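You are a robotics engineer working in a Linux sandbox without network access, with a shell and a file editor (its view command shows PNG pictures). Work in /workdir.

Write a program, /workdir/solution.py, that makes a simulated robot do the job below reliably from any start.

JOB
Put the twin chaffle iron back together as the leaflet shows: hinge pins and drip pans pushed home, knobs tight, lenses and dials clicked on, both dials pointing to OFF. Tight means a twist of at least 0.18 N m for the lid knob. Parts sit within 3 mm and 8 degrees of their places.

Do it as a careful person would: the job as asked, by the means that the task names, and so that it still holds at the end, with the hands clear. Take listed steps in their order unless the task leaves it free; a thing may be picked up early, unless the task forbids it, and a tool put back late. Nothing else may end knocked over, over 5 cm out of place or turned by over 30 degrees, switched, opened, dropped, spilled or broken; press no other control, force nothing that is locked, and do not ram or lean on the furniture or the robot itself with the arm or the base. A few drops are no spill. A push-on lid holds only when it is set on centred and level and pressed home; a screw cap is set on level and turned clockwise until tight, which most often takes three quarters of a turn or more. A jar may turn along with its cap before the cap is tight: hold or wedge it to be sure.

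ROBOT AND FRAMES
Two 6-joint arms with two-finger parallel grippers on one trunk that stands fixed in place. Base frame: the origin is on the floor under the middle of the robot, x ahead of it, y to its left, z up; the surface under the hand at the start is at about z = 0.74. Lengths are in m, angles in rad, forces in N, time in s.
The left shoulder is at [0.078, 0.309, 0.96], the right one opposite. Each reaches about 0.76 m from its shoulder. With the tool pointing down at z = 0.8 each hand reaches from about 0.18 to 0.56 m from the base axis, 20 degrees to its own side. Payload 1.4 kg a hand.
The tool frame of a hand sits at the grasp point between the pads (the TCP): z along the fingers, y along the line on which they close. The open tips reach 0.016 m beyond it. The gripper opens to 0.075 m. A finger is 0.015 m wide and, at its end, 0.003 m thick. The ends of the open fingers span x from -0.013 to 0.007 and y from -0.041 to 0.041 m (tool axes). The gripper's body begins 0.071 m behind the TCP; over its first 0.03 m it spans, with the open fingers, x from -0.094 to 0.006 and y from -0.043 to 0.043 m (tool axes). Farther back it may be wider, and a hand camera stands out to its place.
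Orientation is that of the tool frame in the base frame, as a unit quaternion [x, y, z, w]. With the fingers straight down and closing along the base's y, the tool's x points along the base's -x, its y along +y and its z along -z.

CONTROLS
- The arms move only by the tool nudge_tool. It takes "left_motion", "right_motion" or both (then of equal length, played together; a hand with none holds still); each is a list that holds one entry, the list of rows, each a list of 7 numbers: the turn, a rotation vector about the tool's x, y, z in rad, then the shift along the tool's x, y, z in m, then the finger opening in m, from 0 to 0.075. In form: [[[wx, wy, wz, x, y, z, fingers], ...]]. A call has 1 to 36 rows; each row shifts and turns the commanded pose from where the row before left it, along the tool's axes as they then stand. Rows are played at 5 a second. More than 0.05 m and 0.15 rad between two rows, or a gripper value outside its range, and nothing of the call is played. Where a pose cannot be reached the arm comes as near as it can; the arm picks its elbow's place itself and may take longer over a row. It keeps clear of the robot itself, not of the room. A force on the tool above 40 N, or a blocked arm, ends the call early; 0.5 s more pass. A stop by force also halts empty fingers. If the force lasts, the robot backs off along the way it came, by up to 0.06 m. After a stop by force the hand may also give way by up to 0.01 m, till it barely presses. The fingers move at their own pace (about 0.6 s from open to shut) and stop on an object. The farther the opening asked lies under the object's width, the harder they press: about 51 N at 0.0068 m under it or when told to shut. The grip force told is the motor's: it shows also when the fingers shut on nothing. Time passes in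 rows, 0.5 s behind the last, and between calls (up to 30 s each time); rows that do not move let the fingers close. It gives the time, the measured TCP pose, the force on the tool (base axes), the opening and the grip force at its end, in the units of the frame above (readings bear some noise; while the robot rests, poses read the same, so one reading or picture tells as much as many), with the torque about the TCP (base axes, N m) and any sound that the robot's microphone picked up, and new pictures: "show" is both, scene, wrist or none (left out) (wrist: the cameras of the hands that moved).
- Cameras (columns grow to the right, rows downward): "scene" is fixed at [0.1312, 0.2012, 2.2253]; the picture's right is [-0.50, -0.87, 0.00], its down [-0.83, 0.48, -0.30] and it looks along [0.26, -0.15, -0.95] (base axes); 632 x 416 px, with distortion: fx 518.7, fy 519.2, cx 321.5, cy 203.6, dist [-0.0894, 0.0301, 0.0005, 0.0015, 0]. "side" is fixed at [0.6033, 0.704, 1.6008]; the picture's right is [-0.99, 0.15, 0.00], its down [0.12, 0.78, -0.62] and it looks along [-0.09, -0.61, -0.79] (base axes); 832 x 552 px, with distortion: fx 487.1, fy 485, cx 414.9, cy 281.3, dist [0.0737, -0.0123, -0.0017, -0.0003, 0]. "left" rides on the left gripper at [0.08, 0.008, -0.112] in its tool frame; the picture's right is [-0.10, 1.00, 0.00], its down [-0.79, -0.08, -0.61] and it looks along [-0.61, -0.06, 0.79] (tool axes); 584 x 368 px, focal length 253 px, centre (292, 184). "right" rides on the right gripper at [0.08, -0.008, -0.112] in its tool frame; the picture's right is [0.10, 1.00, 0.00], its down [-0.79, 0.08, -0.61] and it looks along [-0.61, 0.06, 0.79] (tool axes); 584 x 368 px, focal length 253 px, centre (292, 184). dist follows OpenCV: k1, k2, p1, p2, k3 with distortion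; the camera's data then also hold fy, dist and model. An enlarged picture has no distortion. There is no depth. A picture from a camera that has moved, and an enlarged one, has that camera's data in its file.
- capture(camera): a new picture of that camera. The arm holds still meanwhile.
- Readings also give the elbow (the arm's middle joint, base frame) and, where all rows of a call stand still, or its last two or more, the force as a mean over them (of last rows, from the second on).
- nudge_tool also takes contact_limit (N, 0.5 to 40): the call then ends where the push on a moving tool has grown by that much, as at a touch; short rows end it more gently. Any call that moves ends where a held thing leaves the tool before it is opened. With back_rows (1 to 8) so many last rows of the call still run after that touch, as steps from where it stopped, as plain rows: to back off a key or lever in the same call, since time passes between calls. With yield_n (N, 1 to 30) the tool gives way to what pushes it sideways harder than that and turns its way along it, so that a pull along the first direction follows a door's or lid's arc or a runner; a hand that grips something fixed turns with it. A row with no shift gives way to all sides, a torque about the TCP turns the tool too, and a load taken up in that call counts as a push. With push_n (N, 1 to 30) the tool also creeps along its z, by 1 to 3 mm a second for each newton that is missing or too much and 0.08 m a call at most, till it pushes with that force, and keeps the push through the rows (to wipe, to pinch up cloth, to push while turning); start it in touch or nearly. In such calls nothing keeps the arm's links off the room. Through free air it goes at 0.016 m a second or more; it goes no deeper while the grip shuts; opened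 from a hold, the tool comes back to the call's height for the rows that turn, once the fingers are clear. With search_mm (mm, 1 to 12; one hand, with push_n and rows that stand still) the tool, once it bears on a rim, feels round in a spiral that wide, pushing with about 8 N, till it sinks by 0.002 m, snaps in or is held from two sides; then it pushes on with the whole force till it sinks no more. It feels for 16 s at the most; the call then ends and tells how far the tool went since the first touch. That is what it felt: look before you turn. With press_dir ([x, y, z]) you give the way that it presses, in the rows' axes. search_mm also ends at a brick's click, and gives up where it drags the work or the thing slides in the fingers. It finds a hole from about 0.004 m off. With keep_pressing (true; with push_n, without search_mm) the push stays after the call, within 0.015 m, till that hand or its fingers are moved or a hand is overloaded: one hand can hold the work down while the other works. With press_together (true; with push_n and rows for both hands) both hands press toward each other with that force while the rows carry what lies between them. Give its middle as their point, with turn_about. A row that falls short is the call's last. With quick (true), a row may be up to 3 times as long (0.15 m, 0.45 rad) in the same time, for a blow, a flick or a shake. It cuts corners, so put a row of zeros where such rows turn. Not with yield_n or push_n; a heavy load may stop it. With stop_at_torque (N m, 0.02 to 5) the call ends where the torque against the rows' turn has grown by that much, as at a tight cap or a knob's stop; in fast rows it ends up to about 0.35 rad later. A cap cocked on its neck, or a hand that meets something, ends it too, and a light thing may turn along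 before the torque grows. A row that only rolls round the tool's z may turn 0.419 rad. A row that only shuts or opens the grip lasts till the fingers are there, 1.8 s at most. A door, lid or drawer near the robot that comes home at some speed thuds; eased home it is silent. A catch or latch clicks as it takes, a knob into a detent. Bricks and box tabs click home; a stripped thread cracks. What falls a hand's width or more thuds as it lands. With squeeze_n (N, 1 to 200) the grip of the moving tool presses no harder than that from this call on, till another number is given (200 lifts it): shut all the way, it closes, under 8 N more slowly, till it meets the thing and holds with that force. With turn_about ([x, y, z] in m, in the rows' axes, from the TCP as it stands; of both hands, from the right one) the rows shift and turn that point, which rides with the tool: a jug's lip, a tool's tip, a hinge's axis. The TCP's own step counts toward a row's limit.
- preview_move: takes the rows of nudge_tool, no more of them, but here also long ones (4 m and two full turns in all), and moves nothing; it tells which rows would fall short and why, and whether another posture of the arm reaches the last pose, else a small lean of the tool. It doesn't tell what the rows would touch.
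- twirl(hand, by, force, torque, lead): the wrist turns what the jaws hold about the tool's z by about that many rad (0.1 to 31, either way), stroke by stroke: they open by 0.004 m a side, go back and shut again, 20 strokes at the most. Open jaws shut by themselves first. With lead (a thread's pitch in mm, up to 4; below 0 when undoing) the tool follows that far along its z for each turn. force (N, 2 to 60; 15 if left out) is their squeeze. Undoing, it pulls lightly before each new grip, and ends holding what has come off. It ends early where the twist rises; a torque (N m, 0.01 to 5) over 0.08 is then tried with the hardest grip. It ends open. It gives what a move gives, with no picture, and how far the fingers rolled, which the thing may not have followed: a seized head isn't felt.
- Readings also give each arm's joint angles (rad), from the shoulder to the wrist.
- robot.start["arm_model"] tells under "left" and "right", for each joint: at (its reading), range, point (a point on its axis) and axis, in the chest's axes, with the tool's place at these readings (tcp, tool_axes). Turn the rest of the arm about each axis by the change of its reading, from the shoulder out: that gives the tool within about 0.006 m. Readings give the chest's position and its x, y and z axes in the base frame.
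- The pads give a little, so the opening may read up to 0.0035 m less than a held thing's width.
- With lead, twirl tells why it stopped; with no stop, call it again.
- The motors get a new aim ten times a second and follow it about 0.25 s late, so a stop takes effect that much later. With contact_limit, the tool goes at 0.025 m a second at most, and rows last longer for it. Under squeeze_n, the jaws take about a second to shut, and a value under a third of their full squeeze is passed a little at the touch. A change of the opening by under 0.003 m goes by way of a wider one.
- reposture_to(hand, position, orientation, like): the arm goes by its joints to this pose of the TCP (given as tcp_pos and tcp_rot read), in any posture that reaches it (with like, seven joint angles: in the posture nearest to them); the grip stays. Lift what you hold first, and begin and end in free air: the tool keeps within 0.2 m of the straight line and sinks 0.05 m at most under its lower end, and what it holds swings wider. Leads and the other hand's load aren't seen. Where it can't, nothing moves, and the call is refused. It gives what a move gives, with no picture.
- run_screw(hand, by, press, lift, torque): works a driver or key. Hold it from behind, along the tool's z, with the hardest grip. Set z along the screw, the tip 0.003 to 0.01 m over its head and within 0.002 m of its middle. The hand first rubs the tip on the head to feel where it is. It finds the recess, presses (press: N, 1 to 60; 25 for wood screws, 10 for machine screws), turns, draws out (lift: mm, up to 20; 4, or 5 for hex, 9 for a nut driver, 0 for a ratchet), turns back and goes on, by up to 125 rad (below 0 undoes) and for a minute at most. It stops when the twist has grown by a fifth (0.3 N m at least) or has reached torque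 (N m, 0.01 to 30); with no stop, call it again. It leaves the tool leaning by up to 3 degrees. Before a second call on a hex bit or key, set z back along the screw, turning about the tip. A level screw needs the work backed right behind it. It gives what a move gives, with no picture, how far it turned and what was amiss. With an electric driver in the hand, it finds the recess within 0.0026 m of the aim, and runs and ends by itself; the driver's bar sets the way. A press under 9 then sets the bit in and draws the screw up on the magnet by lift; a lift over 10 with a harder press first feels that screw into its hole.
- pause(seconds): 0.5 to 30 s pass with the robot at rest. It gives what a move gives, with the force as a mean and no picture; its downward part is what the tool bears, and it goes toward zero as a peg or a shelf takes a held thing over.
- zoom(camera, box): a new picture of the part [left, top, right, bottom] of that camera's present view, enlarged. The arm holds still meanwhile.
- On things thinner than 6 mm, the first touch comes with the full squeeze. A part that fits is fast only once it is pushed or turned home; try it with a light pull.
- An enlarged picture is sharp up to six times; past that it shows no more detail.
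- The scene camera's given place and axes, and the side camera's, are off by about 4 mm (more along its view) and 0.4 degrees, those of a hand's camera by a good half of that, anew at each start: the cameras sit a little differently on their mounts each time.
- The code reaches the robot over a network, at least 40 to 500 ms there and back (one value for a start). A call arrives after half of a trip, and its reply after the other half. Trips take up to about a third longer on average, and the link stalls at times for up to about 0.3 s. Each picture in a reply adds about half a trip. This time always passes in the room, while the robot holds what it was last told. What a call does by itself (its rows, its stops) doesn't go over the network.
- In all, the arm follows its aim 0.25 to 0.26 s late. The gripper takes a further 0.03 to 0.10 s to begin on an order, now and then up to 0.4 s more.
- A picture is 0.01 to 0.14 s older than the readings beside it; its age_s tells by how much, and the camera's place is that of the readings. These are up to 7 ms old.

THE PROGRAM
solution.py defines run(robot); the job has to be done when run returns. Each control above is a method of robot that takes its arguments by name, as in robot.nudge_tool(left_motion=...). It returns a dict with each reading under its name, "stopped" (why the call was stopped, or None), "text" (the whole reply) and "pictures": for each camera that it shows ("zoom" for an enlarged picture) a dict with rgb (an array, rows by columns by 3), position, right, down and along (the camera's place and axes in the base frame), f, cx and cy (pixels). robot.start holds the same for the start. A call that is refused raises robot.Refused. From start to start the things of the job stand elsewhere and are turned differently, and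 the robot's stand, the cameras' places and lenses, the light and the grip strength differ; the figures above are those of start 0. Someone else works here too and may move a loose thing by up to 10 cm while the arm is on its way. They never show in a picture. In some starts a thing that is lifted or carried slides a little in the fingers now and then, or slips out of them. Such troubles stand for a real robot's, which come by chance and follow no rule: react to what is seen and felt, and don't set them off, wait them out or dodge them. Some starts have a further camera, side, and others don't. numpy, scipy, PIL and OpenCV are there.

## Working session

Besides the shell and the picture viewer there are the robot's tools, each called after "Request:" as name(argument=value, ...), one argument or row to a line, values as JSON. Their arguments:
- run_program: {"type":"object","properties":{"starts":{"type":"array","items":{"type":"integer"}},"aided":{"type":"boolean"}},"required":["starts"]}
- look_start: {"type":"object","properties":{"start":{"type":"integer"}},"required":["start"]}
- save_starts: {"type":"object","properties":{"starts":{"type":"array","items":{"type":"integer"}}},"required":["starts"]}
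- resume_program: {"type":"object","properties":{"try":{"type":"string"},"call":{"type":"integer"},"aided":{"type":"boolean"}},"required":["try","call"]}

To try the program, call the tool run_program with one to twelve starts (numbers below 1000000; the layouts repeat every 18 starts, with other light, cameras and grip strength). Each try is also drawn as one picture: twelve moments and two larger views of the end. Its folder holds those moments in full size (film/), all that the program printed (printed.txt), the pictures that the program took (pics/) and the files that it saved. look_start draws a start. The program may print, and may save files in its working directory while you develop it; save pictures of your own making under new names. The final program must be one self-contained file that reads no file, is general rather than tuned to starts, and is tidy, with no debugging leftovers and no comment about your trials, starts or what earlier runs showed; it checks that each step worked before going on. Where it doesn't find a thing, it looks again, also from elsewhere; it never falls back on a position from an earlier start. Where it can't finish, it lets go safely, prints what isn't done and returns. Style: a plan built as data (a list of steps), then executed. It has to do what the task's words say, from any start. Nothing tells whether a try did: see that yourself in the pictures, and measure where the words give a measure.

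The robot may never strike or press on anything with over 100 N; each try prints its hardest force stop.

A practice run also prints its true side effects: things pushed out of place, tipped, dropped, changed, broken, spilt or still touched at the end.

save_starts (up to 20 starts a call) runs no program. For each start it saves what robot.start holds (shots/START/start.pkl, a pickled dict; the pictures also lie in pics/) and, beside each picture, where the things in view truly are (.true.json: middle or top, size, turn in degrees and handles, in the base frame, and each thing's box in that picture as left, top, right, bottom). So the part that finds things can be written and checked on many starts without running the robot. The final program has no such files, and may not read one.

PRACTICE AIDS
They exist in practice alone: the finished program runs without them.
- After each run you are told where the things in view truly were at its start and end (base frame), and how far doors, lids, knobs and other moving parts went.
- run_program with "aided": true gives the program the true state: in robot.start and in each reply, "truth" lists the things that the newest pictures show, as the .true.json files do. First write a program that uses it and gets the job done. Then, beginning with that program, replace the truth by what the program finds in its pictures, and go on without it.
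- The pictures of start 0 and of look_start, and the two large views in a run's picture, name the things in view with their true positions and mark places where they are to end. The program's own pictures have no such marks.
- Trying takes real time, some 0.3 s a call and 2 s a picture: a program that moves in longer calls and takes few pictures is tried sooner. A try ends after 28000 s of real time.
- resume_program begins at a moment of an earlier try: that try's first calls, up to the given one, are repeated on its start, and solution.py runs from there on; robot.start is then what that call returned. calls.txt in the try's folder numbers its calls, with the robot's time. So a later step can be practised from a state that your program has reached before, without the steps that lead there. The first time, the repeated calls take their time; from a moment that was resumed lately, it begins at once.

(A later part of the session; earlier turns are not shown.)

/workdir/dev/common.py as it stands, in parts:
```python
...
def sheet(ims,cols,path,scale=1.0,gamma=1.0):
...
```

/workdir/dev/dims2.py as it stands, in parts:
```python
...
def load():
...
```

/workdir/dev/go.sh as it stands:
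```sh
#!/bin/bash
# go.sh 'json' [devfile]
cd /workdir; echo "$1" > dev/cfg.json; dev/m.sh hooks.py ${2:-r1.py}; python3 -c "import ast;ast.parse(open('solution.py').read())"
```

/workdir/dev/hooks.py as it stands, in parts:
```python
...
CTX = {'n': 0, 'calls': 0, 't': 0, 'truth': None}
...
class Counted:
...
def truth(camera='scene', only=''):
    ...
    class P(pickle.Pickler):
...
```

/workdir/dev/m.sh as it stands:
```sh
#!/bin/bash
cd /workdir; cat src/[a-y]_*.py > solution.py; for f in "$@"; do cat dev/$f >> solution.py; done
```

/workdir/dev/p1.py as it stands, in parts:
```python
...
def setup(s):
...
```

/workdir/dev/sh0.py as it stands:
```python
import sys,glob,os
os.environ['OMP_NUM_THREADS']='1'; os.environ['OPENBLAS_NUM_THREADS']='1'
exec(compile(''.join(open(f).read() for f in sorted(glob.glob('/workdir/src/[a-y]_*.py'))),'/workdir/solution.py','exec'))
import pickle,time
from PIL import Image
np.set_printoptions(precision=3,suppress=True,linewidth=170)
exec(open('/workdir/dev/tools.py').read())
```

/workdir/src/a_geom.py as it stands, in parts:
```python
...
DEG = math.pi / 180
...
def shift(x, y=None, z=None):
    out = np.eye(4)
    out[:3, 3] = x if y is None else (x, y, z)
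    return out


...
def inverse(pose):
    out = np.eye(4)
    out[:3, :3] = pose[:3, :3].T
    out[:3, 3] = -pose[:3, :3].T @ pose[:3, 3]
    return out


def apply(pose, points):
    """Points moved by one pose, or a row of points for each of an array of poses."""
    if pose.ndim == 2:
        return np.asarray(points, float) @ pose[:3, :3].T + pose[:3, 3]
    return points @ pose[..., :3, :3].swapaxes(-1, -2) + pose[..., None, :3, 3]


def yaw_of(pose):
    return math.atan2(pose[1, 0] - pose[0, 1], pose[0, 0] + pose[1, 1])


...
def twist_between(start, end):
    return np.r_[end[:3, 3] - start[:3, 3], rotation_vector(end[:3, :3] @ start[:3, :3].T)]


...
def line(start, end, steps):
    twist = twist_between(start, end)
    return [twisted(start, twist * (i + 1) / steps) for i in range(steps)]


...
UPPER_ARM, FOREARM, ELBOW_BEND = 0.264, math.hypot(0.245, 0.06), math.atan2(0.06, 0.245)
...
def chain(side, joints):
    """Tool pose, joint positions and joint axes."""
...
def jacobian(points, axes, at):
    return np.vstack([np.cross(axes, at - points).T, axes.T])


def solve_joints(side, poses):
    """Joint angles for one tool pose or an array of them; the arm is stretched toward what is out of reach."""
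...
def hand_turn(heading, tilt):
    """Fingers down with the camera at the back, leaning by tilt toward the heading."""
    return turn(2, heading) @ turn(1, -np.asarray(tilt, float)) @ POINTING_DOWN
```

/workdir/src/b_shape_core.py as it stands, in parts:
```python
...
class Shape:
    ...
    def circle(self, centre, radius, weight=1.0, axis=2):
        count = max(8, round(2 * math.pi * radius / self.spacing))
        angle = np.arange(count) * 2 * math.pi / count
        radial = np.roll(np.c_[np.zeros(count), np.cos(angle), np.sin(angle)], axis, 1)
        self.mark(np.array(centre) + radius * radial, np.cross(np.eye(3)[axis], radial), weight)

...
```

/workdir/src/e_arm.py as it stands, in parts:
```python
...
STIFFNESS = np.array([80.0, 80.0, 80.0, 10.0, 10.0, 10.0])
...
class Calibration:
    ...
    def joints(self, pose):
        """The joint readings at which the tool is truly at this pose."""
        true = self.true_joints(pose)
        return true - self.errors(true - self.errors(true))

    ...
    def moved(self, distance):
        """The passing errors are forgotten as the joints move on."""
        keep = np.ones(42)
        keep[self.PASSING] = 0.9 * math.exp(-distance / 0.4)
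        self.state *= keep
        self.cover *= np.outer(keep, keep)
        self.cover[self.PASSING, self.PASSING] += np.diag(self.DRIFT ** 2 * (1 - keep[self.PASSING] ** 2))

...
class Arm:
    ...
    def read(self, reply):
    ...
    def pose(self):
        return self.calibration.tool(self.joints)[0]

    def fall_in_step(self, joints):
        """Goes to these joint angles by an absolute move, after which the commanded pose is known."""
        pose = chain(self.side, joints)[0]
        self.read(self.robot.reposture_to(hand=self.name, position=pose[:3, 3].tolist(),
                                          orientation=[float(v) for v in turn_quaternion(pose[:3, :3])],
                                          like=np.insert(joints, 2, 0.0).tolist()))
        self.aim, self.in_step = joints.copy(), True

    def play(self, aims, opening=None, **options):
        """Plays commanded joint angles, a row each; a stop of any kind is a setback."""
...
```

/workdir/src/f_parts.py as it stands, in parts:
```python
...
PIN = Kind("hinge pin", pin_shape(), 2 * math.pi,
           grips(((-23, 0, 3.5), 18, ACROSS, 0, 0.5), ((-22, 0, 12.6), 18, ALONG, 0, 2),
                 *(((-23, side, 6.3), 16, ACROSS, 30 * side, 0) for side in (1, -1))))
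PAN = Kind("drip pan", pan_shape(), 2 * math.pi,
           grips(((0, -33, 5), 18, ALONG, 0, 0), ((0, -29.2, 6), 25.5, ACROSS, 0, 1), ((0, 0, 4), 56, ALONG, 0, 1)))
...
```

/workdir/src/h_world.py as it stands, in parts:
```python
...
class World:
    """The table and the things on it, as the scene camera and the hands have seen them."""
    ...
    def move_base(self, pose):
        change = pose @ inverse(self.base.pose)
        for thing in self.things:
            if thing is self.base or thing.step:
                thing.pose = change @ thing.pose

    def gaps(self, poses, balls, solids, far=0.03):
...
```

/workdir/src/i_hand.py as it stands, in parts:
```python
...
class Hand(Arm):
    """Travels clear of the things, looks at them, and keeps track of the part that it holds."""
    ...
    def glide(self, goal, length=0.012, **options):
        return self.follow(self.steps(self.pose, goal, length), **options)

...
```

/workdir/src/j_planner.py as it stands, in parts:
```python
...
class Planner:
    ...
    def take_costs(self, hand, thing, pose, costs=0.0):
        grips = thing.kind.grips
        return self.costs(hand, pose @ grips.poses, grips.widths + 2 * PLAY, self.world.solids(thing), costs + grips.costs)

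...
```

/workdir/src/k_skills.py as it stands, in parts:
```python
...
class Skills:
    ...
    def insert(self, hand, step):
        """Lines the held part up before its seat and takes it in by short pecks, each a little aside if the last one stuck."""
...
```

View /tmp/a.png

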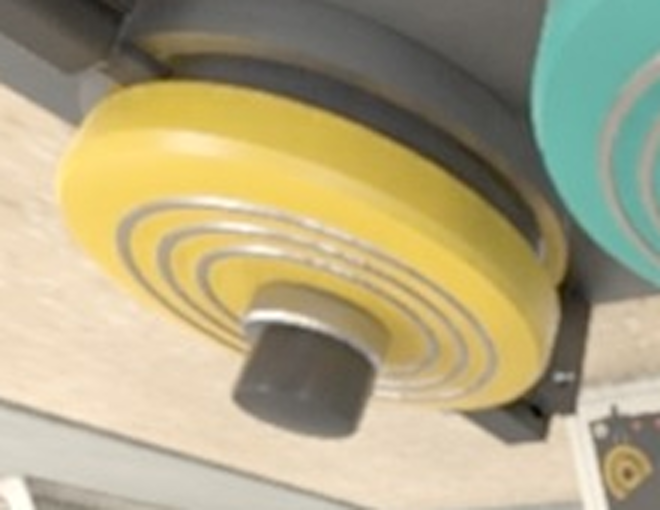

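```bash
cd /workdir; python3 - <<'E'
p='/workdir/src/h_world.py'; s=open(p).read()
s=s.replace("""        change = pose @ inverse(self.base.pose)
        for thing in self.things:
            if thing is self.base or thing.step:
                thing.pose = change @ thing.pose
""","""        change, self.base.pose = pose @ inverse(self.base.pose), pose
        for thing in self.things:
            if thing.step:
                thing.pose = change @ thing.pose
""")
open(p,'w').write(s)
E
cat dev/common.py dev/p1.py dev/p2.py dev/e7.py
```

```text
import pickle, json, numpy as np, cv2, glob
from PIL import Image
def load_start(s):
    return pickle.load(open(f'/workdir/shots/{s}/start.pkl','rb'))
def truth(s):
    out=[]
    for c in ['scene','side','left','right']:
        try: t=json.load(open(f'/workdir/shots/{s}/pics/000_{c}.true.json'))['things']
        except Exception: continue
        for a in t:
            if not any(b['name']==a['name'] and b['centre']==a['centre'] for b in out): out.append(a)
    return out
def project(p,P):
    P=np.asarray(P,float)-np.asarray(p['position'])
    x=P@np.asarray(p['right']); y=P@np.asarray(p['down']); z=P@np.asarray(p['along'])
    x=x/z;y=y/z
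    if 'dist' in p:
        k1,k2,p1,p2,k3=p['dist']; r2=x*x+y*y
        g=1+k1*r2+k2*r2*r2+k3*r2**3
        x,y=x*g+2*p1*x*y+p2*(r2+2*x*x), y*g+p1*(r2+2*y*y)+2*p2*x*y
    return np.stack([p['f']*x+p['cx'],p.get('fy',p['f'])*y+p['cy']],-1)
def rectify(p,z,x0,x1,y0,y1,res):
    xs=np.arange(x1,x0,-res); ys=np.arange(y1,y0,-res)
    X,Y=np.meshgrid(xs,ys,indexing='ij')
    uv=project(p,np.stack([X,Y,np.full_like(X,z)],-1)).astype(np.float32)
    return cv2.remap(p['rgb'],uv[...,0]-0.5,uv[...,1]-0.5,cv2.INTER_CUBIC)
def loadpic(path):
    p=json.load(open(path.replace('.png','.json')))
    p={k:(np.array(v) if isinstance(v,list) else v) for k,v in p.items()}
    p['rgb']=np.array(Image.open(path).convert('RGB'))
    return p
def sheet(ims,cols,path,scale=1.0,gamma=1.0):
    ims=[cv2.resize(i,None,fx=scale,fy=scale,interpolation=cv2.INTER_AREA) if scale!=1 else i for i in ims]
    H=max(i.shape[0] for i in ims); W=max(i.shape[1] for i in ims)
    rows=(len(ims)+cols-1)//cols
    o=np.zeros((rows*H,cols*W,3),np.uint8)
    for k,i in enumerate(ims):
        if i.ndim==2: i=np.dstack([i]*3)
        o[k//cols*H:k//cols*H+i.shape[0],k%cols*W:k%cols*W+i.shape[1]]=i
    if gamma!=1: o=(255*(o/255.)**gamma).astype(np.uint8)
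    Image.fromarray(o).save(path)
from sh0 import *
from common import truth
class FakeRobot: pass
def setup(s):
    R=FakeRobot(); R.start=pickle.load(open(f'/workdir/shots/{s}/start.pkl','rb'))
    W=World(None); T=truth(s)
    W.things=[Thing(KINDS[t['name']],level(tpose(t))) for t in T]; W.base=W.things[0]
    if s<9:
        L,top,lp=pickle.load(open(f'/tmp/w{s+18}.pkl','rb')); K={k.name:k for k in KINDS.values()}
        off=W.base.pose@inverse(L[0][1])
        W.things=[Thing(K[n],off@p) for n,p in L]; W.base=W.things[0]; W.top=top+off[:2,3]; W.fixed=[(leaflet_shape(420),off@lp)]
    else:
        P=np.array([t.pose[:2,3] for t in W.things]); x0=P[:,0].min()-0.035; W.top=np.array([(x0,-0.6),(x0+0.7,-0.6),(x0+0.7,0.6),(x0,0.6)]); W.fixed=[(leaflet_shape(420),flat_pose(x0+0.5,W.base.pose[1,3],TABLE,0))]
    return W,[Hand(R,n,W) for n in ('left','right')]
def describe(g):
    return '%d'%round(math.degrees(math.acos(-g[2,2])))
if __name__=='__main__':
  for s in map(int,sys.argv[1:]):
    W,H=setup(s); P=Planner(W,H); out=[]; t0=time.time()
    for st in PLAN:
        o=st.kind.name.split()[-1 if st.kind not in (LOWER,UPPER) else 0][:4]+':'
        th=W.loose(st.kind)
        if not th: continue
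        for hop in range(4):
            m=P.best_move(st,th)
            if m is None: o+='NONE'+str([(t.pose[:2,3].round(2).tolist(),round(yaw_of(t.pose)/DEG)) for t in th]); m=Move(0,H[0],th[0],0); break
            o+=f"{m.hand.name[0]}{describe(st.kind.grips.poses[m.grip])}/{m.cost:.0f}"
            if m.stopover is None: break
            o+='>'; m.thing.pose=m.stopover
        m.thing.pose=W.base.pose@st.seat; m.thing.step=st; out.append(o)
    print(s,' '.join(out),'t=%.0f'%(time.time()-t0),flush=True)
from p1 import *
for s in (0,2,5,7,9,10,12,13,15,17):
    W,H=setup(s); P=Planner(W,H)
    for th in W.loose(PIN):
        if th.pose[0,3]<0.64: continue
        line_=f'{s} pin {th.pose[:2,3].round(2)} {yaw_of(th.pose)/DEG:.0f} rel {(inverse(W.base.pose)@th.pose)[:2,3].round(3)}'
        for mis in ([0],[-15,15],[-30,30]):
            rows=[]
            for x in (-2,8):
              for m in mis:
                for lean in range(-55,56,5):
                    g=grips(((x,0,8),6,ACROSS,lean,0)).poses@shift(0,0,3.5*MM)
                    c=shift(x*MM,0,0.008); g=c@turn(2,m*DEG)@inverse(c)@g
                    rows+=[(a,lean,m,x) for a in g]
            G=np.array([r[0] for r in rows]); best=(np.inf,)
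            n=0
            for h in H:
                c=P.costs(h,th.pose@G,np.full(len(G),0.012),W.solids(th)); n+=np.isfinite(c).sum()
                if c.min()<best[0]:
                    i=c.argmin(); best=(round(c.min(),1),h.name[0],describe(G[i]),rows[i][1:],h.calibration.room(th.pose@G[i]).round(2))
            line_+=f' | {n} {best}'
        print(line_.replace('np.float64',''))
def run(robot):
    W=World(robot); H=[Hand(robot,n,W) for n in ('left','right')]
    for h in H:
        h.fall_in_step(solve_joints(h.side,h.rest))
    W.chart()
    h=H[0]; h.get_bearings()
    g=grips(((-74,-58,38),26,[90],0,0)).poses[6]
    h.travel(raised(W.base.pose@g,0.05),0.04)
    for up in (0.05,0.02):
        h.glide(raised(W.base.pose@g,up))
        v=h.look(); f=h.see(W.base,[v],(3,3,0.1),(0.05,0.05,1)); log('base',f.seen,mmv(twist_between(W.base.pose,f.pose)))
        cv2.imwrite(f'b{up}.png',overlay(v,[(BASE.shape,f.pose),h.solid],2)[...,::-1])
        if f.seen<0.35:
            h.park(); W.survey(); h.travel(raised(W.base.pose@g,up),0.04); v=h.look(); f=h.see(W.base,[v],(3,3,0.1),(0.05,0.05,1)); log('base',f.seen)
        W.move_base(f.pose)
    h.settle(W.base.pose@g); h.grip(0.0); log(h.reply['text'])
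    P=h.pose
    for d in (0.02,0.04,0.06,0.09,0.12):
        h.follow(h.steps(h.pose,shift(-d,0,0)@P,0.006),[np.zeros(6)]*99)
    h.follow([h.pose],[np.zeros(6)]); h.grip(0.04); h.glide(raised(h.pose,0.05)); h.park()
```

```bash
cd /workdir; cat dev/sh0.py; ls /tmp/w*.pkl; cat > dev/lay2.py <<'E'
from p1 import *
ims=[]
for s in map(int,sys.argv[1:]):
    W,H=setup(s); P=Planner(W,H)
    im=np.full((330,520,3),255,np.uint8)
    px=lambda p:np.c_[260-p[:,1]*400,370-p[:,0]*400].astype(np.int32)
    cv2.polylines(im,[px(W.top)],True,(150,150,150))
    for side in (1,-1):
        for r in (0.56,0.66): cv2.circle(im,tuple(px(np.array([[0.06,0.3*side]]))[0].tolist()),int(r*400),(220,200,200))
    for sh,po in W.fixed: cv2.polylines(im,[cv2.convexHull(px(apply(po,sh.hull)))],True,(0,150,0))
    for t in W.things:
        c=0 if t is W.base else min(P.take_costs(h,t,t.pose).min() for h in H)
        col=(0,0,0) if c<16 else (255,140,0) if np.isfinite(c) else (255,0,0)
        cv2.polylines(im,[cv2.convexHull(px(apply(t.pose,t.kind.shape.hull)))],True,col)
        cv2.line(im,*map(tuple,px(apply(t.pose,[(0,0,0),(0,0.1,0) if t is W.base else (0,-0.04,0) if t.kind is PAN else (-0.03,0,0) if t.kind is PIN else (0,0,0)])).tolist()),col,2)
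        if c>=16: cv2.putText(im,t.kind.name.split()[-1]+' %.0f'%c,tuple((px(t.pose[None,:3,3])[0]+(10,-8)).tolist()),0,0.4,col)
    cv2.putText(im,str(s),(5,20),0,0.7,(0,0,255)); ims.append(im)
from common import sheet
sheet(ims,3,'/tmp/a.png',0.85)
E
cd dev; python3 lay2.py 0 4 5 7 9 10 12 13 14 15 17 3
```

```text
import sys,glob,os
os.environ['OMP_NUM_THREADS']='1'; os.environ['OPENBLAS_NUM_THREADS']='1'
exec(compile(''.join(open(f).read() for f in sorted(glob.glob('/workdir/src/[a-y]_*.py'))),'/workdir/solution.py','exec'))
import pickle,time
from PIL import Image
np.set_printoptions(precision=3,suppress=True,linewidth=170)
exec(open('/workdir/dev/tools.py').read())
/tmp/w18.pkl
/tmp/w19.pkl
/tmp/w20.pkl
/tmp/w21.pkl
/tmp/w22.pkl
/tmp/w23.pkl
/tmp/w24.pkl
/tmp/w25.pkl
/tmp/w26.pkl
```

View /tmp/a.png

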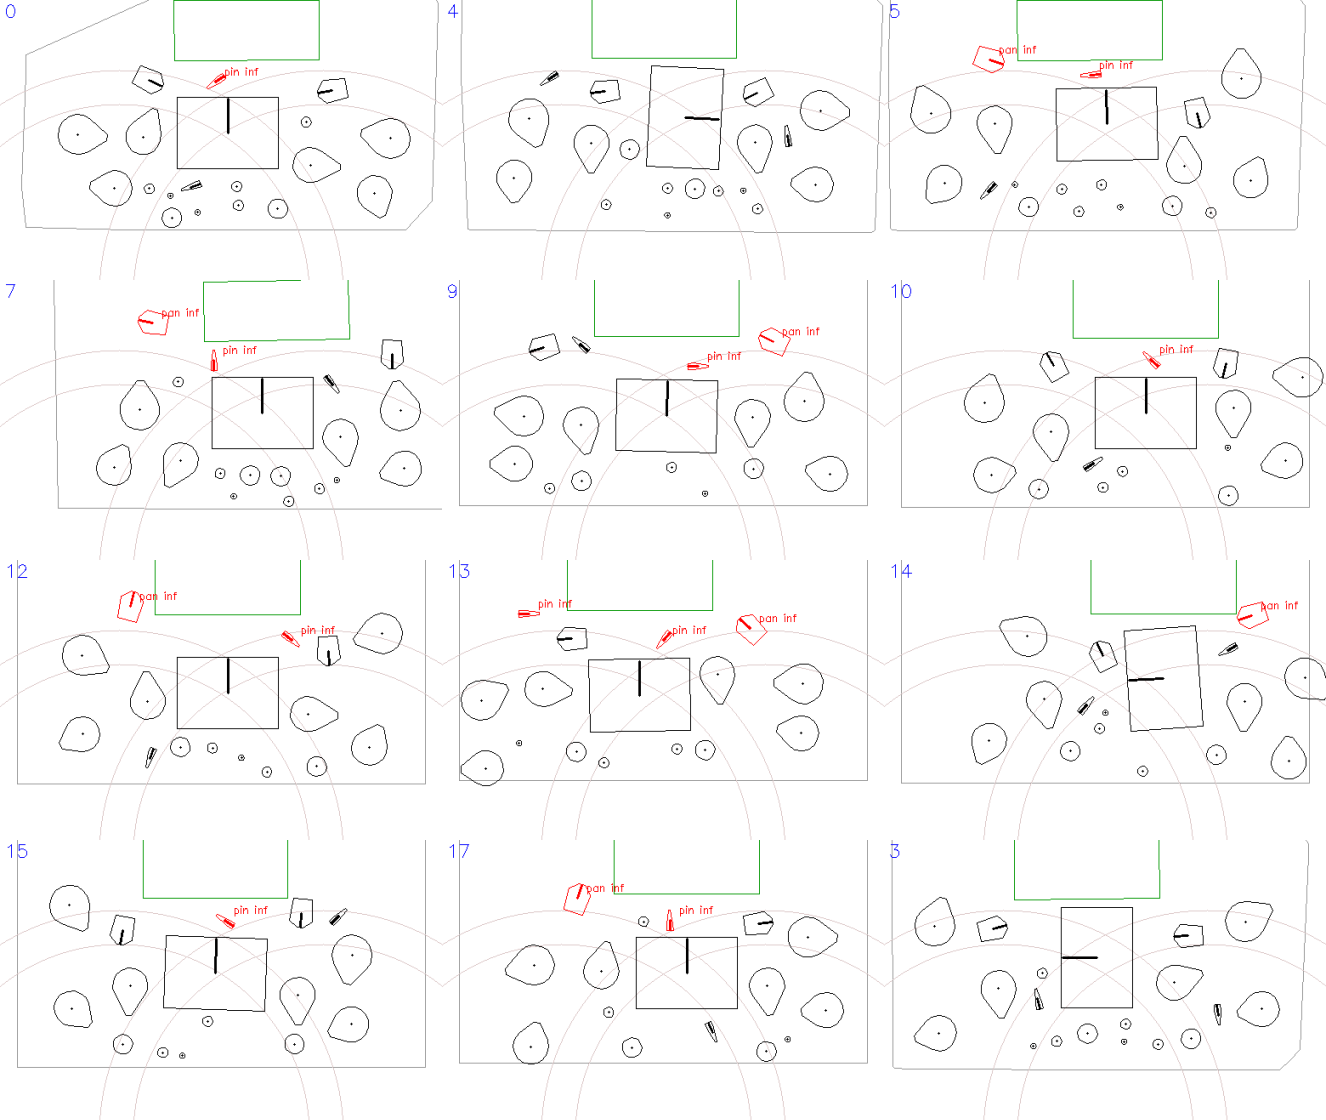

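```bash
cd /workdir; cat > dev/e13.py <<'E'
def run(robot):
    CTX['robot'] = robot = Counted(robot)
    W = World(robot); H = [Hand(robot, n, W) for n in ('left', 'right')]
    rs = np.random.default_rng(1); data = []
    for h, (x, y, tilt) in zip(H * 2, ((0.53, 0.05, 20), (0.58, -0.1, 35), (0.4, 0.1, 5), (0.43, 0.05, 15))):
        h.fall_in_step(solve_joints(h.side, h.rest))
        goal = shift(x, y, 0.92) @ hand_turn(math.atan2(y - 0.3 * h.side, x - 0.06), tilt * DEG)
        h.fall_in_step(h.calibration.joints(goal))
        for i in range(40):
            d = rs.normal(size=3) * (0.001, 0.001, 0.006) if i % 20 < 10 else rs.normal(size=3) * 0.004
            q0, a0 = h.joints.copy(), h.aim.copy(); g = shift(d) @ goal
            h.glide(g, 0.004); q1 = h.joints.copy(); e = twist_between(g, h.pose)[:3]
            h.play([h.aim] * 3); q2 = h.joints.copy()
            data.append((h.side, q0, a0, h.calibration.joints(g), h.aim.copy(), q1, q2, h.ways.copy(), e))
        h.fall_in_step(solve_joints(h.side, h.rest))
    pickle.dump(data, open('d.pkl', 'wb'))
E
dev/go.sh '{}' e13.py; python3 - <<'E'
import sys; sys.path.insert(0,'/workdir/dev')
from p1 import *
for s in range(9):
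    L,top,lp=pickle.load(open(f'/tmp/w{s+18}.pkl','rb')); T=truth(s)
    print(s, L[0][1][:2,3]-T[0]['centre'][:2], round(yaw_of(L[0][1])/DEG-T[0]['yaw'],1))
E
```

```text
0 [ 0.    -0.007] -0.3
1 [ 0.008 -0.   ] -0.1
2 [-0.007 -0.008] -0.4
3 [ 0.001 -0.004] -0.6
4 [-0.002 -0.007] -0.6
5 [-0.009 -0.005] 0.5
6 [-0.003 -0.003] -0.0
7 [ 0.004 -0.011] 0.2
8 [-0.007  0.001] 0.3
```

Request:
run_program(
  starts=[1,2,3],
)

```text
start 1: the program ran to its end; ended at 549 s after 332 calls; force stops 0; side effects: none; picture: runs/025_start1/film.png
truly, at the start (base frame, m): twin chaffle iron base middle [0.596, -0.064, 0.781], turned -86.0 degrees; heating ring middle [0.344, 0.214, 0.744], turned -134.0 degrees; lower waffle plate middle [0.562, 0.164, 0.748], turned -91.0 degrees; upper waffle plate middle [0.371, 0.357, 0.764], turned 48.0 degrees; teal iron lid middle [0.714, 0.356, 0.755], turned -17.0 degrees; hinge pin middle [0.499, 0.35, 0.748], turned 89.0 degrees; drip pan middle [0.711, 0.164, 0.75], turned -171.0 degrees; heating ring middle [0.386, 0.037, 0.744], turned 180.0 degrees; lower waffle plate middle [0.57, -0.311, 0.748], turned -70.0 degrees; upper waffle plate middle [0.402, -0.532, 0.764], turned -160.0 degrees; yellow iron lid middle [0.719, -0.538, 0.755], turned 152.0 degrees; hinge pin middle [0.566, -0.484, 0.748], turned -106.0 degrees; drip pan middle [0.739, -0.312, 0.75], turned 79.0 degrees; lid knob middle [0.367, 0.132, 0.75], turned 175.0 degrees; heat dial middle [0.351, -0.153, 0.749], turned 111.0 degrees; lamp lens middle [0.321, -0.013, 0.747], turned 111.0 degrees
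truly, at the end (base frame, m): twin chaffle iron base middle [0.596, -0.064, 0.781], turned -86.0 degrees; heating ring middle [0.344, 0.214, 0.744], turned -134.0 degrees; lower waffle plate middle [0.562, 0.164, 0.748], turned -91.0 degrees; upper waffle plate middle [0.371, 0.357, 0.764], turned 48.0 degrees; teal iron lid middle [0.714, 0.356, 0.755], turned -17.0 degrees; hinge pin middle [0.499, 0.35, 0.748], turned 89.0 degrees; drip pan middle [0.711, 0.164, 0.75], turned -171.0 degrees; heating ring middle [0.386, 0.037, 0.744], turned 180.0 degrees; lower waffle plate middle [0.57, -0.311, 0.748], turned -70.0 degrees; upper waffle plate middle [0.402, -0.532, 0.764], turned -160.0 degrees; yellow iron lid middle [0.719, -0.538, 0.755], turned 152.0 degrees; hinge pin middle [0.566, -0.484, 0.748], turned -106.0 degrees; drip pan middle [0.739, -0.312, 0.75], turned 79.0 degrees; lid knob middle [0.367, 0.132, 0.75], turned 175.0 degrees; heat dial middle [0.351, -0.153, 0.749], turned 111.0 degrees; lamp lens middle [0.321, -0.013, 0.747], turned 111.0 degrees

start 2: the program ran to its end; ended at 472 s after 332 calls; force stops 0; side effects: none; picture: runs/025_start2/film.png
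truly, at the start (base frame, m): twin chaffle iron base middle [0.523, -0.08, 0.781], turned -93.0 degrees; heating ring middle [0.325, 0.137, 0.744], turned -99.0 degrees; lower waffle plate middle [0.471, 0.153, 0.748], turned 90.0 degrees; upper waffle plate middle [0.342, 0.35, 0.764], turned 143.0 degrees; teal iron lid middle [0.553, 0.355, 0.755], turned 2.0 degrees; hinge pin middle [0.666, 0.127, 0.748], turned -64.0 degrees; drip pan middle [0.678, 0.261, 0.75], turned 86.0 degrees; heating ring middle [0.327, -0.02, 0.744], turned -119.0 degrees; lower waffle plate middle [0.476, -0.321, 0.748], turned -98.0 degrees; upper waffle plate middle [0.404, -0.529, 0.764], turned -56.0 degrees; yellow iron lid middle [0.588, -0.558, 0.755], turned 160.0 degrees; hinge pin middle [0.708, -0.415, 0.748], turned 25.0 degrees; drip pan middle [0.64, -0.312, 0.75], turned -132.0 degrees; lid knob middle [0.361, 0.221, 0.75], turned 129.0 degrees; heat dial middle [0.318, -0.281, 0.749], turned 168.0 degrees; lamp lens middle [0.28, 0.052, 0.747], turned 126.0 degrees
truly, at the end (base frame, m): twin chaffle iron base middle [0.523, -0.08, 0.781], turned -93.0 degrees; heating ring middle [0.325, 0.137, 0.744], turned -99.0 degrees; lower waffle plate middle [0.471, 0.153, 0.748], turned 90.0 degrees; upper waffle plate middle [0.342, 0.35, 0.764], turned 143.0 degrees; teal iron lid middle [0.553, 0.355, 0.755], turned 2.0 degrees; hinge pin middle [0.666, 0.127, 0.748], turned -64.0 degrees; drip pan middle [0.678, 0.261, 0.75], turned 86.0 degrees; heating ring middle [0.327, -0.02, 0.744], turned -119.0 degrees; lower waffle plate middle [0.476, -0.321, 0.748], turned -98.0 degrees; upper waffle plate middle [0.404, -0.529, 0.764], turned -56.0 degrees; yellow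 iron lid middle [0.588, -0.558, 0.755], turned 160.0 degrees; hinge pin middle [0.708, -0.415, 0.748], turned 25.0 degrees; drip pan middle [0.64, -0.312, 0.75], turned -132.0 degrees; lid knob middle [0.361, 0.221, 0.75], turned 129.0 degrees; heat dial middle [0.318, -0.281, 0.749], turned 168.0 degrees; lamp lens middle [0.28, 0.052, 0.747], turned 126.0 degrees

start 3: the program ran to its end; ended at 537 s after 332 calls; force stops 0; side effects: none; picture: runs/025_start3/film.png
truly, at the start (base frame, m): twin chaffle iron base middle [0.579, 0.024, 0.781], turned 0.0 degrees; heating ring middle [0.356, 0.052, 0.744], turned 16.0 degrees; lower waffle plate middle [0.473, 0.311, 0.748], turned -84.0 degrees; upper waffle plate middle [0.358, 0.5, 0.764], turned 13.0 degrees; teal iron lid middle [0.688, 0.496, 0.755], turned -106.0 degrees; hinge pin middle [0.458, 0.198, 0.748], turned 12.0 degrees; drip pan middle [0.665, 0.329, 0.75], turned 13.0 degrees; heating ring middle [0.339, -0.252, 0.744], turned -10.0 degrees; lower waffle plate middle [0.509, -0.221, 0.748], turned 19.0 degrees; upper waffle plate middle [0.423, -0.45, 0.764], turned 10.0 degrees; yellow iron lid middle [0.688, -0.426, 0.755], turned -151.0 degrees; hinge pin middle [0.408, -0.331, 0.748], turned -174.0 degrees; drip pan middle [0.64, -0.246, 0.75], turned -179.0 degrees; lid knob middle [0.534, 0.185, 0.75], turned -50.0 degrees; heat dial middle [0.383, -0.06, 0.749], turned 3.0 degrees; lamp lens middle [0.32, 0.212, 0.747], turned 67.0 degrees
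truly, at the end (base frame, m): twin chaffle iron base middle [0.579, 0.024, 0.781], turned 0.0 degrees; heating ring middle [0.356, 0.052, 0.744], turned 16.0 degrees; lower waffle plate middle [0.473, 0.311, 0.748], turned -84.0 degrees; upper waffle plate middle [0.358, 0.5, 0.764], turned 13.0 degrees; teal iron lid middle [0.688, 0.496, 0.755], turned -106.0 degrees; hinge pin middle [0.458, 0.198, 0.748], turned 12.0 degrees; drip pan middle [0.665, 0.329, 0.75], turned 13.0 degrees; heating ring middle [0.339, -0.252, 0.744], turned -10.0 degrees; lower waffle plate middle [0.509, -0.221, 0.748], turned 19.0 degrees; upper waffle plate middle [0.423, -0.45, 0.764], turned 10.0 degrees; yellow iron lid middle [0.688, -0.426, 0.755], turned -151.0 degrees; hinge pin middle [0.408, -0.331, 0.748], turned -174.0 degrees; drip pan middle [0.64, -0.246, 0.75], turned -179.0 degrees; lid knob middle [0.534, 0.185, 0.75], turned -50.0 degrees; heat dial middle [0.383, -0.06, 0.749], turned 3.0 degrees; lamp lens middle [0.32, 0.212, 0.747], turned 67.0 degrees
```

```bash
cd /workdir; cat > dev/l1.py <<'E'
import pickle,numpy as np
np.set_printoptions(precision=1,suppress=True,linewidth=200)
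for s in (1,2,3):
    D=pickle.load(open(f'/workdir/runs/025_start{s}/d.pkl','rb'))
    for b in range(4):
        d=D[b*40:b*40+40]; q0,a0,tg,a1,q1,q2,w,e=[np.array([r[i] for r in d]) for i in range(1,9)]
        lag=(a1-q1)*1e3; moved=np.abs(q1-q0)>1e-3
        o=f'{s}.{b} err rms {np.sqrt((e[5:]**2).mean(0))*1e3} creep {np.abs(q2-q1).mean(0)[:5]*1e3} '
        for j in range(5):
            u=moved[:,j]&(q1[:,j]>q0[:,j]); v=moved[:,j]&(q1[:,j]<q0[:,j])
            o+='| %.0f±%.1f %.0f±%.1f '%(lag[u,j].mean(),lag[u,j].std(),lag[v,j].mean(),lag[v,j].std()) if u.sum()>1 and v.sum()>1 else '| - '
        print(o)
D=pickle.load(open(f'/workdir/runs/025_start2/d.pkl','rb'))
for r in D[40:70]:
    _,q0,a0,tg,a1,q1,q2,w,e=r
    print('want',(tg-q0)[1:4]*1e3,'got',(q1-q0)[1:4]*1e3,'lag',(a1-q1)[1:4]*1e3,'lead0',(a1-q0)[1:4]*1e3,'creep',(q2-q1)[1:4]*1e3,'e',e*1e3)
E
python3 dev/l1.py
```

```text
1.0 err rms [1.6 1.  3.6] creep [0.1 0.3 0.6 0.3 0.2] | 3±1.7 -4±1.6 | 17±12.2 -5±9.7 | -13±17.9 -23±22.2 | 14±13.5 3±9.7 | 4±3.8 -5±3.7 
1.1 err rms [0.6 0.8 1.7] creep [0.2 0.2 0.6 0.4 0.1] | 5±2.5 -4±1.3 | 13±2.6 -16±8.9 | 10±6.4 -10±7.6 | 9±5.9 -11±5.2 | 4±3.7 -2±2.8 
1.2 err rms [0.8 0.8 0.8] creep [0.2 0.2 0.3 0.2 0.2] | 3±1.8 -3±2.2 | 13±3.6 -16±3.0 | 7±7.7 -13±3.6 | 5±3.4 -4±5.3 | 3±4.1 -2±3.8 
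1.3 err rms [1.4 1.3 3.5] creep [0.2 0.2 0.4 0.2 0.1] | 4±1.6 -4±2.2 | 12±20.0 -19±9.1 | 4±26.8 -15±36.6 | 8±21.3 -5±16.5 | 4±3.1 -4±2.8 
2.0 err rms [1.9 1.3 4.5] creep [0.1 0.3 0.4 0.3 0.2] | 4±2.6 -4±2.3 | -2±21.0 -18±13.9 | 13±27.2 8±34.0 | -2±19.3 -13±14.4 | 4±3.4 -2±3.7 
2.1 err rms [0.9 0.7 1.7] creep [0.1 0.2 0.3 0.3 0.2] | 4±2.3 -3±1.5 | 14±3.6 -14±4.1 | 4±5.1 -11±6.5 | 8±5.3 -5±5.3 | 2±3.3 -2±3.7 
2.2 err rms [1.2 0.9 1.2] creep [0.2 0.2 0.2 0.2 0.1] | 5±2.5 -3±3.2 | 9±3.2 -16±2.6 | 9±3.5 -9±5.1 | 5±3.0 -8±3.0 | 1±3.3 -2±3.1 
2.3 err rms [1.2 1.1 4.3] creep [0.2 0.3 0.9 0.4 0.2] | 3±0.9 -3±1.4 | 7±13.2 -13±9.0 | 4±14.2 -4±20.3 | 3±12.6 -7±8.7 | 1±3.6 -3±2.2 
3.0 err rms [1.9 1.4 6.1] creep [0.2 0.7 2.1 0.5 0.1] | 3±2.0 -4±2.1 | -1±14.2 -16±14.8 | 6±22.9 8±27.0 | -4±15.2 -7±14.1 | 0±2.2 -2±1.7 
3.1 err rms [0.8 0.9 1.5] creep [0.1 0.2 0.3 0.2 0.1] | 3±2.0 -3±1.5 | 14±4.6 -16±3.1 | 6±6.8 -17±9.7 | 10±7.8 -7±5.1 | 2±2.5 -2±3.0 
3.2 err rms [0.7 0.8 1.3] creep [0.1 0.2 0.2 0.2 0.1] | 5±2.0 -3±2.2 | 12±5.7 -12±3.7 | 3±6.7 -11±6.2 | 5±5.1 -3±4.4 | 2±2.1 -1±2.1 
3.3 err rms [1.2 1.2 2.9] creep [0.1 0.2 0.3 0.2 0.1] | 3±2.4 -2±1.8 | 6±17.0 -13±12.0 | -2±23.1 1±30.9 | -0±17.5 -2±14.9 | 3±2.9 -1±3.2 
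want [ 24.4  28.6 -46.5] got [ 21.6  33.5 -43.7] lag [14.1  0.5 -7.6] lead0 [ 35.7  34.  -51.2] creep [ 0.1  0.1 -0.1] e [-1.4 -0.8 -0.4]
want [  2.9 -40.6  32.9] got [  5.7 -40.2  31.4] lag [10.4 -8.4  5. ] lead0 [ 16.1 -48.6  36.4] creep [ 0.4 -0.8  0.2] e [-0.   0.4 -1.5]
want [-16.7  18.8  -4.3] got [-9.8 16.  -6.2] lag [-18.9   4.6  -4.6] lead0 [-28.8  20.6 -10.8] creep [-0.  0.  0.] e [ 0.9 -0.1 -2.5]
want [ -6.6 -30.7  35.1] got [ -8.  -23.9  29.3] lag [-16.  -14.7  11.3] lead0 [-24.  -38.6  40.6] creep [-0.2 -0.3  0.1] e [-0.4  0.3 -1.1]
want [  4.4   6.8 -10.2] got [  1.8  12.6 -16.1] lag [13.6 -3.5  2.7] lead0 [ 15.4   9.1 -13.4] creep [ 0.5 -0.3  0.5] e [-0.3  0.9 -0. ]
want [  0.1  16.4 -14.4] got [-1.1  1.7 -2.1] lag [ -0.9  14.5 -14.2] lead0 [ -2.   16.2 -16.3] creep [ 0.1  0.1 -0.1] e [0.5 0.7 4.6]
want [  4.3  13.2 -13.7] got [  1.9  17.8 -18.7] lag [15.   0.3  0.6] lead0 [ 16.9  18.1 -18.1] creep [ 0.1  0.1 -0.1] e [0.1 0.2 0.2]
want [  9.7 -42.8  35.8] got [ 10.9 -41.7  35.1] lag [ 12.4 -11.8   9.5] lead0 [ 23.3 -53.4  44.6] creep [ 0.1 -0.4 -0.1] e [-0.7  1.3 -1. ]
want [-7.3 12.5 -7.6] got [-5.  11.9 -6.6] lag [-18.7   3.8  -4.8] lead0 [-23.7  15.7 -11.4] creep [0. 0. 0.] e [ 0.2 -1.  -1.1]
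want [ -0.1  19.1 -21.5] got [  0.8  22.4 -23.3] lag [-3.2  0.  -2.4] lead0 [ -2.4  22.5 -25.7] creep [ 0.  -0.2  0.9] e [-0.5 -0.  -1.5]
want [  8.3 -28.9  18.5] got [  8.8 -28.8  19.3] lag [ 11.4 -11.8   8.5] lead0 [ 20.2 -40.7  27.8] creep [ 0.2 -0.2 -0.1] e [-0.3  0.1 -0.3]
want [-34.7  15.2  17.8] got [-37.8  16.   18.1] lag [-14.9   1.5   8.7] lead0 [-52.6  17.5  26.8] creep [-0.3  0.1  0.2] e [ 0.4 -1.4  1.3]
want [  6.7  54.6 -59. ] got [  9.2  44.9 -48.9] lag [  9.6  11.6 -11.9] lead0 [ 18.8  56.6 -60.8] creep [-0.   0.3  0. ] e [ 0.  -0.2  1.1]
want [ 22.7 -64.4  38.8] got [ 19.1 -59.6  38.3] lag [ 15.1 -14.3   7.5] lead0 [ 34.2 -73.9  45.8] creep [-0.3 -0.  -0.7] e [-0.8 -0.3  0.3]
want [-14.6  11.    3.3] got [-19.6  22.4   4. ] lag [-11.4  -7.1   5.8] lead0 [-31.   15.3   9.8] creep [-0.1 -0.1  0.1] e [-2.3 -1.1 -1.4]
want [ 44.6 -70.9  19.8] got [ 45.2 -76.9  20.7] lag [13.4 -8.3  4.5] lead0 [ 58.5 -85.2  25.2] creep [ 0.5 -1.1  0.6] e [1.  0.3 1.7]
want [-42.   81.2 -36. ] got [-41.3  76.8 -41.3] lag [-15.    5.9  -0.7] lead0 [-56.3  82.7 -42. ] creep [-0.3  0.5 -0.3] e [2.  0.9 1.7]
want [ 14.3 -24.3  20.1] got [ 16.8 -33.9  24.5] lag [11.1 -1.   3.5] lead0 [ 27.9 -34.8  28. ] creep [-0.3  0.6 -1. ] e [0.9 0.7 1.6]
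want [-29.3  66.4 -34.7] got [-31.6  68.7 -38.1] lag [-12.9   3.5  -2.1] lead0 [-44.5  72.2 -40.2] creep [-0.6  1.2 -0.6] e [ 0.6 -0.6  0.8]
want [ 10.2 -44.6  39.2] got [  8.1 -34.7  31.2] lag [ 15.2 -17.   15. ] lead0 [ 23.3 -51.7  46.2] creep [-0.1 -0.1  0.1] e [ 0.  -1.2 -1.6]
want [ 24.2  -4.7 -19.9] got [ 27.   -9.3 -17.9] lag [11.2 -5.6 -3.1] lead0 [ 38.2 -14.9 -21. ] creep [ 0.6 -0.7  0.8] e [ 0.3  0.5 -0.1]
want [  9.4 -12.    1.7] got [ 12.5 -18.9   7. ] lag [ 9.9 -2.3 -3.3] lead0 [ 22.4 -21.2   3.8] creep [ 0.3 -0.1 -0.2] e [0.1 0.5 0.2]
want [-22.1  48.1 -28.1] got [-19.   45.4 -20.9] lag [-18.2   8.1  -9.7] lead0 [-37.2  53.5 -30.6] creep [0. 0. 0.] e [-1.3  0.3 -1.4]
want [ -2.7 -64.6  59.9] got [ -7.2 -66.5  63.1] lag [-11.8  -4.5   3.1] lead0 [-19.  -71.   66.2] creep [ 0.3 -0.5  0.3] e [-0.3  0.3  2.8]
want [  5.2  30.4 -31.9] got [  4.7  29.9 -29.1] lag [12.   7.6 -7.8] lead0 [ 16.8  37.5 -36.9] creep [-0.1  0.1  0.1] e [-0.5 -0.1  0.1]
want [-5.5  6.8 -3.8] got [-2.3  9.  -5.6] lag [-17.    5.1  -4.7] lead0 [-19.3  14.1 -10.3] creep [-0.1  0.3 -0.4] e [-0.1 -0.5 -2.4]
want [  3.2 -52.7  46.5] got [  1.2 -46.5  44.6] lag [ 13.6 -12.2   7.9] lead0 [ 14.8 -58.7  52.5] creep [ 0.3 -0.5  0. ] e [-0.7 -0.5 -0.9]
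want [  9.6  16.6 -28. ] got [ 13.6  11.3 -16.7] lag [  7.8  10.3 -17.2] lead0 [ 21.4  21.6 -33.9] creep [ 0.2 -0.2 -0.1] e [-1.4 -0.5 -1.4]
want [-14.   59.8 -56.6] got [-15.5  62.2 -57.9] lag [-13.8   4.6  -8.7] lead0 [-29.3  66.8 -66.6] creep [ 0.5 -0.3  0.8] e [ 0.1 -0.9  0.1]
want [ 10.9 -40.9  30.6] got [  9.9 -38.4  27.2] lag [ 12.5 -10.4   8.1] lead0 [ 22.4 -48.8  35.2] creep [ 0.4 -1.1  0.7] e [ 0.6 -0.9  0. ]
```

```bash
cd /workdir; cat > dev/e13.py <<'E'
def run(robot):
    CTX['robot'] = robot = Counted(robot)
    W = World(robot); H = [Hand(robot, n, W) for n in ('left', 'right')]
    rs = np.random.default_rng(1); data = []
    H[1].fall_in_step(solve_joints(-1, H[1].rest)); h = H[0]
    for (x, y, tilt, mode) in ((0.53, 0.05, 23, 0), (0.53, 0.05, 23, 1), (0.53, 0.05, 40, 0), (0.53, 0.05, 40, 1)):
        goal = shift(x, y, 0.90) @ hand_turn(math.atan2(y - 0.3 * h.side, x - 0.06), tilt * DEG)
        h.fall_in_step(h.calibration.joints(goal))
        for i in range(24):
            d = rs.normal(size=3) * (0.002, 0.002, 0.006)
            q0, a0 = h.joints.copy(), h.aim.copy(); g = shift(d) @ goal; tg = h.calibration.joints(g)
            w = np.sign(tg - q0) * (np.abs(tg - q0) > 1e-3); aim = tg + w * np.array([3.5, 14, 7, 6, 3, 3]) * 1e-3
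            if mode: h.fall_in_step(aim)
            else: h.play([q0 + (tg - q0) * s + aim - tg for s in (0.4, 0.75, 0.93, 1, 1, 1)])
            r = h.reply
            data.append((h.side, q0, a0, tg, h.aim.copy(), h.joints.copy(), np.r_[r['left_wrist_force'], r['left_moment']], w, twist_between(g, h.pose)[:3], r['time']))
    pickle.dump(data, open('d.pkl', 'wb'))
E
dev/go.sh '{}' e13.py; cat > dev/l1.py <<'E'
from sh0 import *
np.set_printoptions(precision=1,suppress=True,linewidth=200)
D=pickle.load(open(f'/workdir/runs/026_start2/d.pkl','rb'))
for b in range(4):
    d=D[b*24:b*24+24]; q0,a0,tg,a1,q1,F,w,e,t=[np.array([r[i] for r in d]) for i in range(1,10)]
    lag=(a1-q1)*1e3; moved=np.abs(q1-q0)>1e-3
    tl=np.array([jacobian(*chain(1,q)[1:],chain(1,q)[0][:3,3]).T@f/STIFFNESS*-1e3 for q,f in zip(q1,F)])
    print(b,'elbow %.2f'%(tg[:,2].mean()-ELBOW_BEND),'dt',np.diff(t).mean().round(1),'err mean',e.mean(0)*1e3,'sd',e.std(0)*1e3)
    for L in (lag,tl):
        o='   '
        for j in range(5):
            u=moved[:,j]&(q1[:,j]>q0[:,j]); v=moved[:,j]&(q1[:,j]<q0[:,j])
            o+='| %.0f±%.1f %.0f±%.1f '%(L[u,j].mean(),L[u,j].std(),L[v,j].mean(),L[v,j].std()) if u.sum()>1 and v.sum()>1 else '| - '
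        print(o)
    if b in (0,2):
        for i in range(4,14): print('      want',(tg-q0)[i,1:4]*1e3,'got',(q1-q0)[i,1:4]*1e3,'lag',lag[i,1:4],'byF',tl[i,1:4],'e',e[i]*1e3)
E
```

```text
(no output)
```

Request:
run_program(
  starts=[2],
)

```text
start 2: the program ran to its end; ended at 127 s after 101 calls; force stops 0; side effects: none; picture: runs/026_start2/film.png
truly, at the start (base frame, m): twin chaffle iron base middle [0.523, -0.08, 0.781], turned -93.0 degrees; heating ring middle [0.325, 0.137, 0.744], turned -99.0 degrees; lower waffle plate middle [0.471, 0.153, 0.748], turned 90.0 degrees; upper waffle plate middle [0.342, 0.35, 0.764], turned 143.0 degrees; teal iron lid middle [0.553, 0.355, 0.755], turned 2.0 degrees; hinge pin middle [0.666, 0.127, 0.748], turned -64.0 degrees; drip pan middle [0.678, 0.261, 0.75], turned 86.0 degrees; heating ring middle [0.327, -0.02, 0.744], turned -119.0 degrees; lower waffle plate middle [0.476, -0.321, 0.748], turned -98.0 degrees; upper waffle plate middle [0.404, -0.529, 0.764], turned -56.0 degrees; yellow iron lid middle [0.588, -0.558, 0.755], turned 160.0 degrees; hinge pin middle [0.708, -0.415, 0.748], turned 25.0 degrees; drip pan middle [0.64, -0.312, 0.75], turned -132.0 degrees; lid knob middle [0.361, 0.221, 0.75], turned 129.0 degrees; heat dial middle [0.318, -0.281, 0.749], turned 168.0 degrees; lamp lens middle [0.28, 0.052, 0.747], turned 126.0 degrees
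truly, at the end (base frame, m): twin chaffle iron base middle [0.523, -0.08, 0.781], turned -93.0 degrees; heating ring middle [0.325, 0.137, 0.744], turned -99.0 degrees; lower waffle plate middle [0.471, 0.153, 0.748], turned 90.0 degrees; upper waffle plate middle [0.342, 0.35, 0.764], turned 143.0 degrees; teal iron lid middle [0.553, 0.355, 0.755], turned 2.0 degrees; hinge pin middle [0.666, 0.127, 0.748], turned -64.0 degrees; drip pan middle [0.678, 0.261, 0.75], turned 86.0 degrees; heating ring middle [0.327, -0.02, 0.744], turned -119.0 degrees; lower waffle plate middle [0.476, -0.321, 0.748], turned -98.0 degrees; upper waffle plate middle [0.404, -0.529, 0.764], turned -56.0 degrees; yellow iron lid middle [0.588, -0.558, 0.755], turned 160.0 degrees; hinge pin middle [0.708, -0.415, 0.748], turned 25.0 degrees; drip pan middle [0.64, -0.312, 0.75], turned -132.0 degrees; lid knob middle [0.361, 0.221, 0.75], turned 129.0 degrees; heat dial middle [0.318, -0.281, 0.749], turned 168.0 degrees; lamp lens middle [0.28, 0.052, 0.747], turned 126.0 degrees
```

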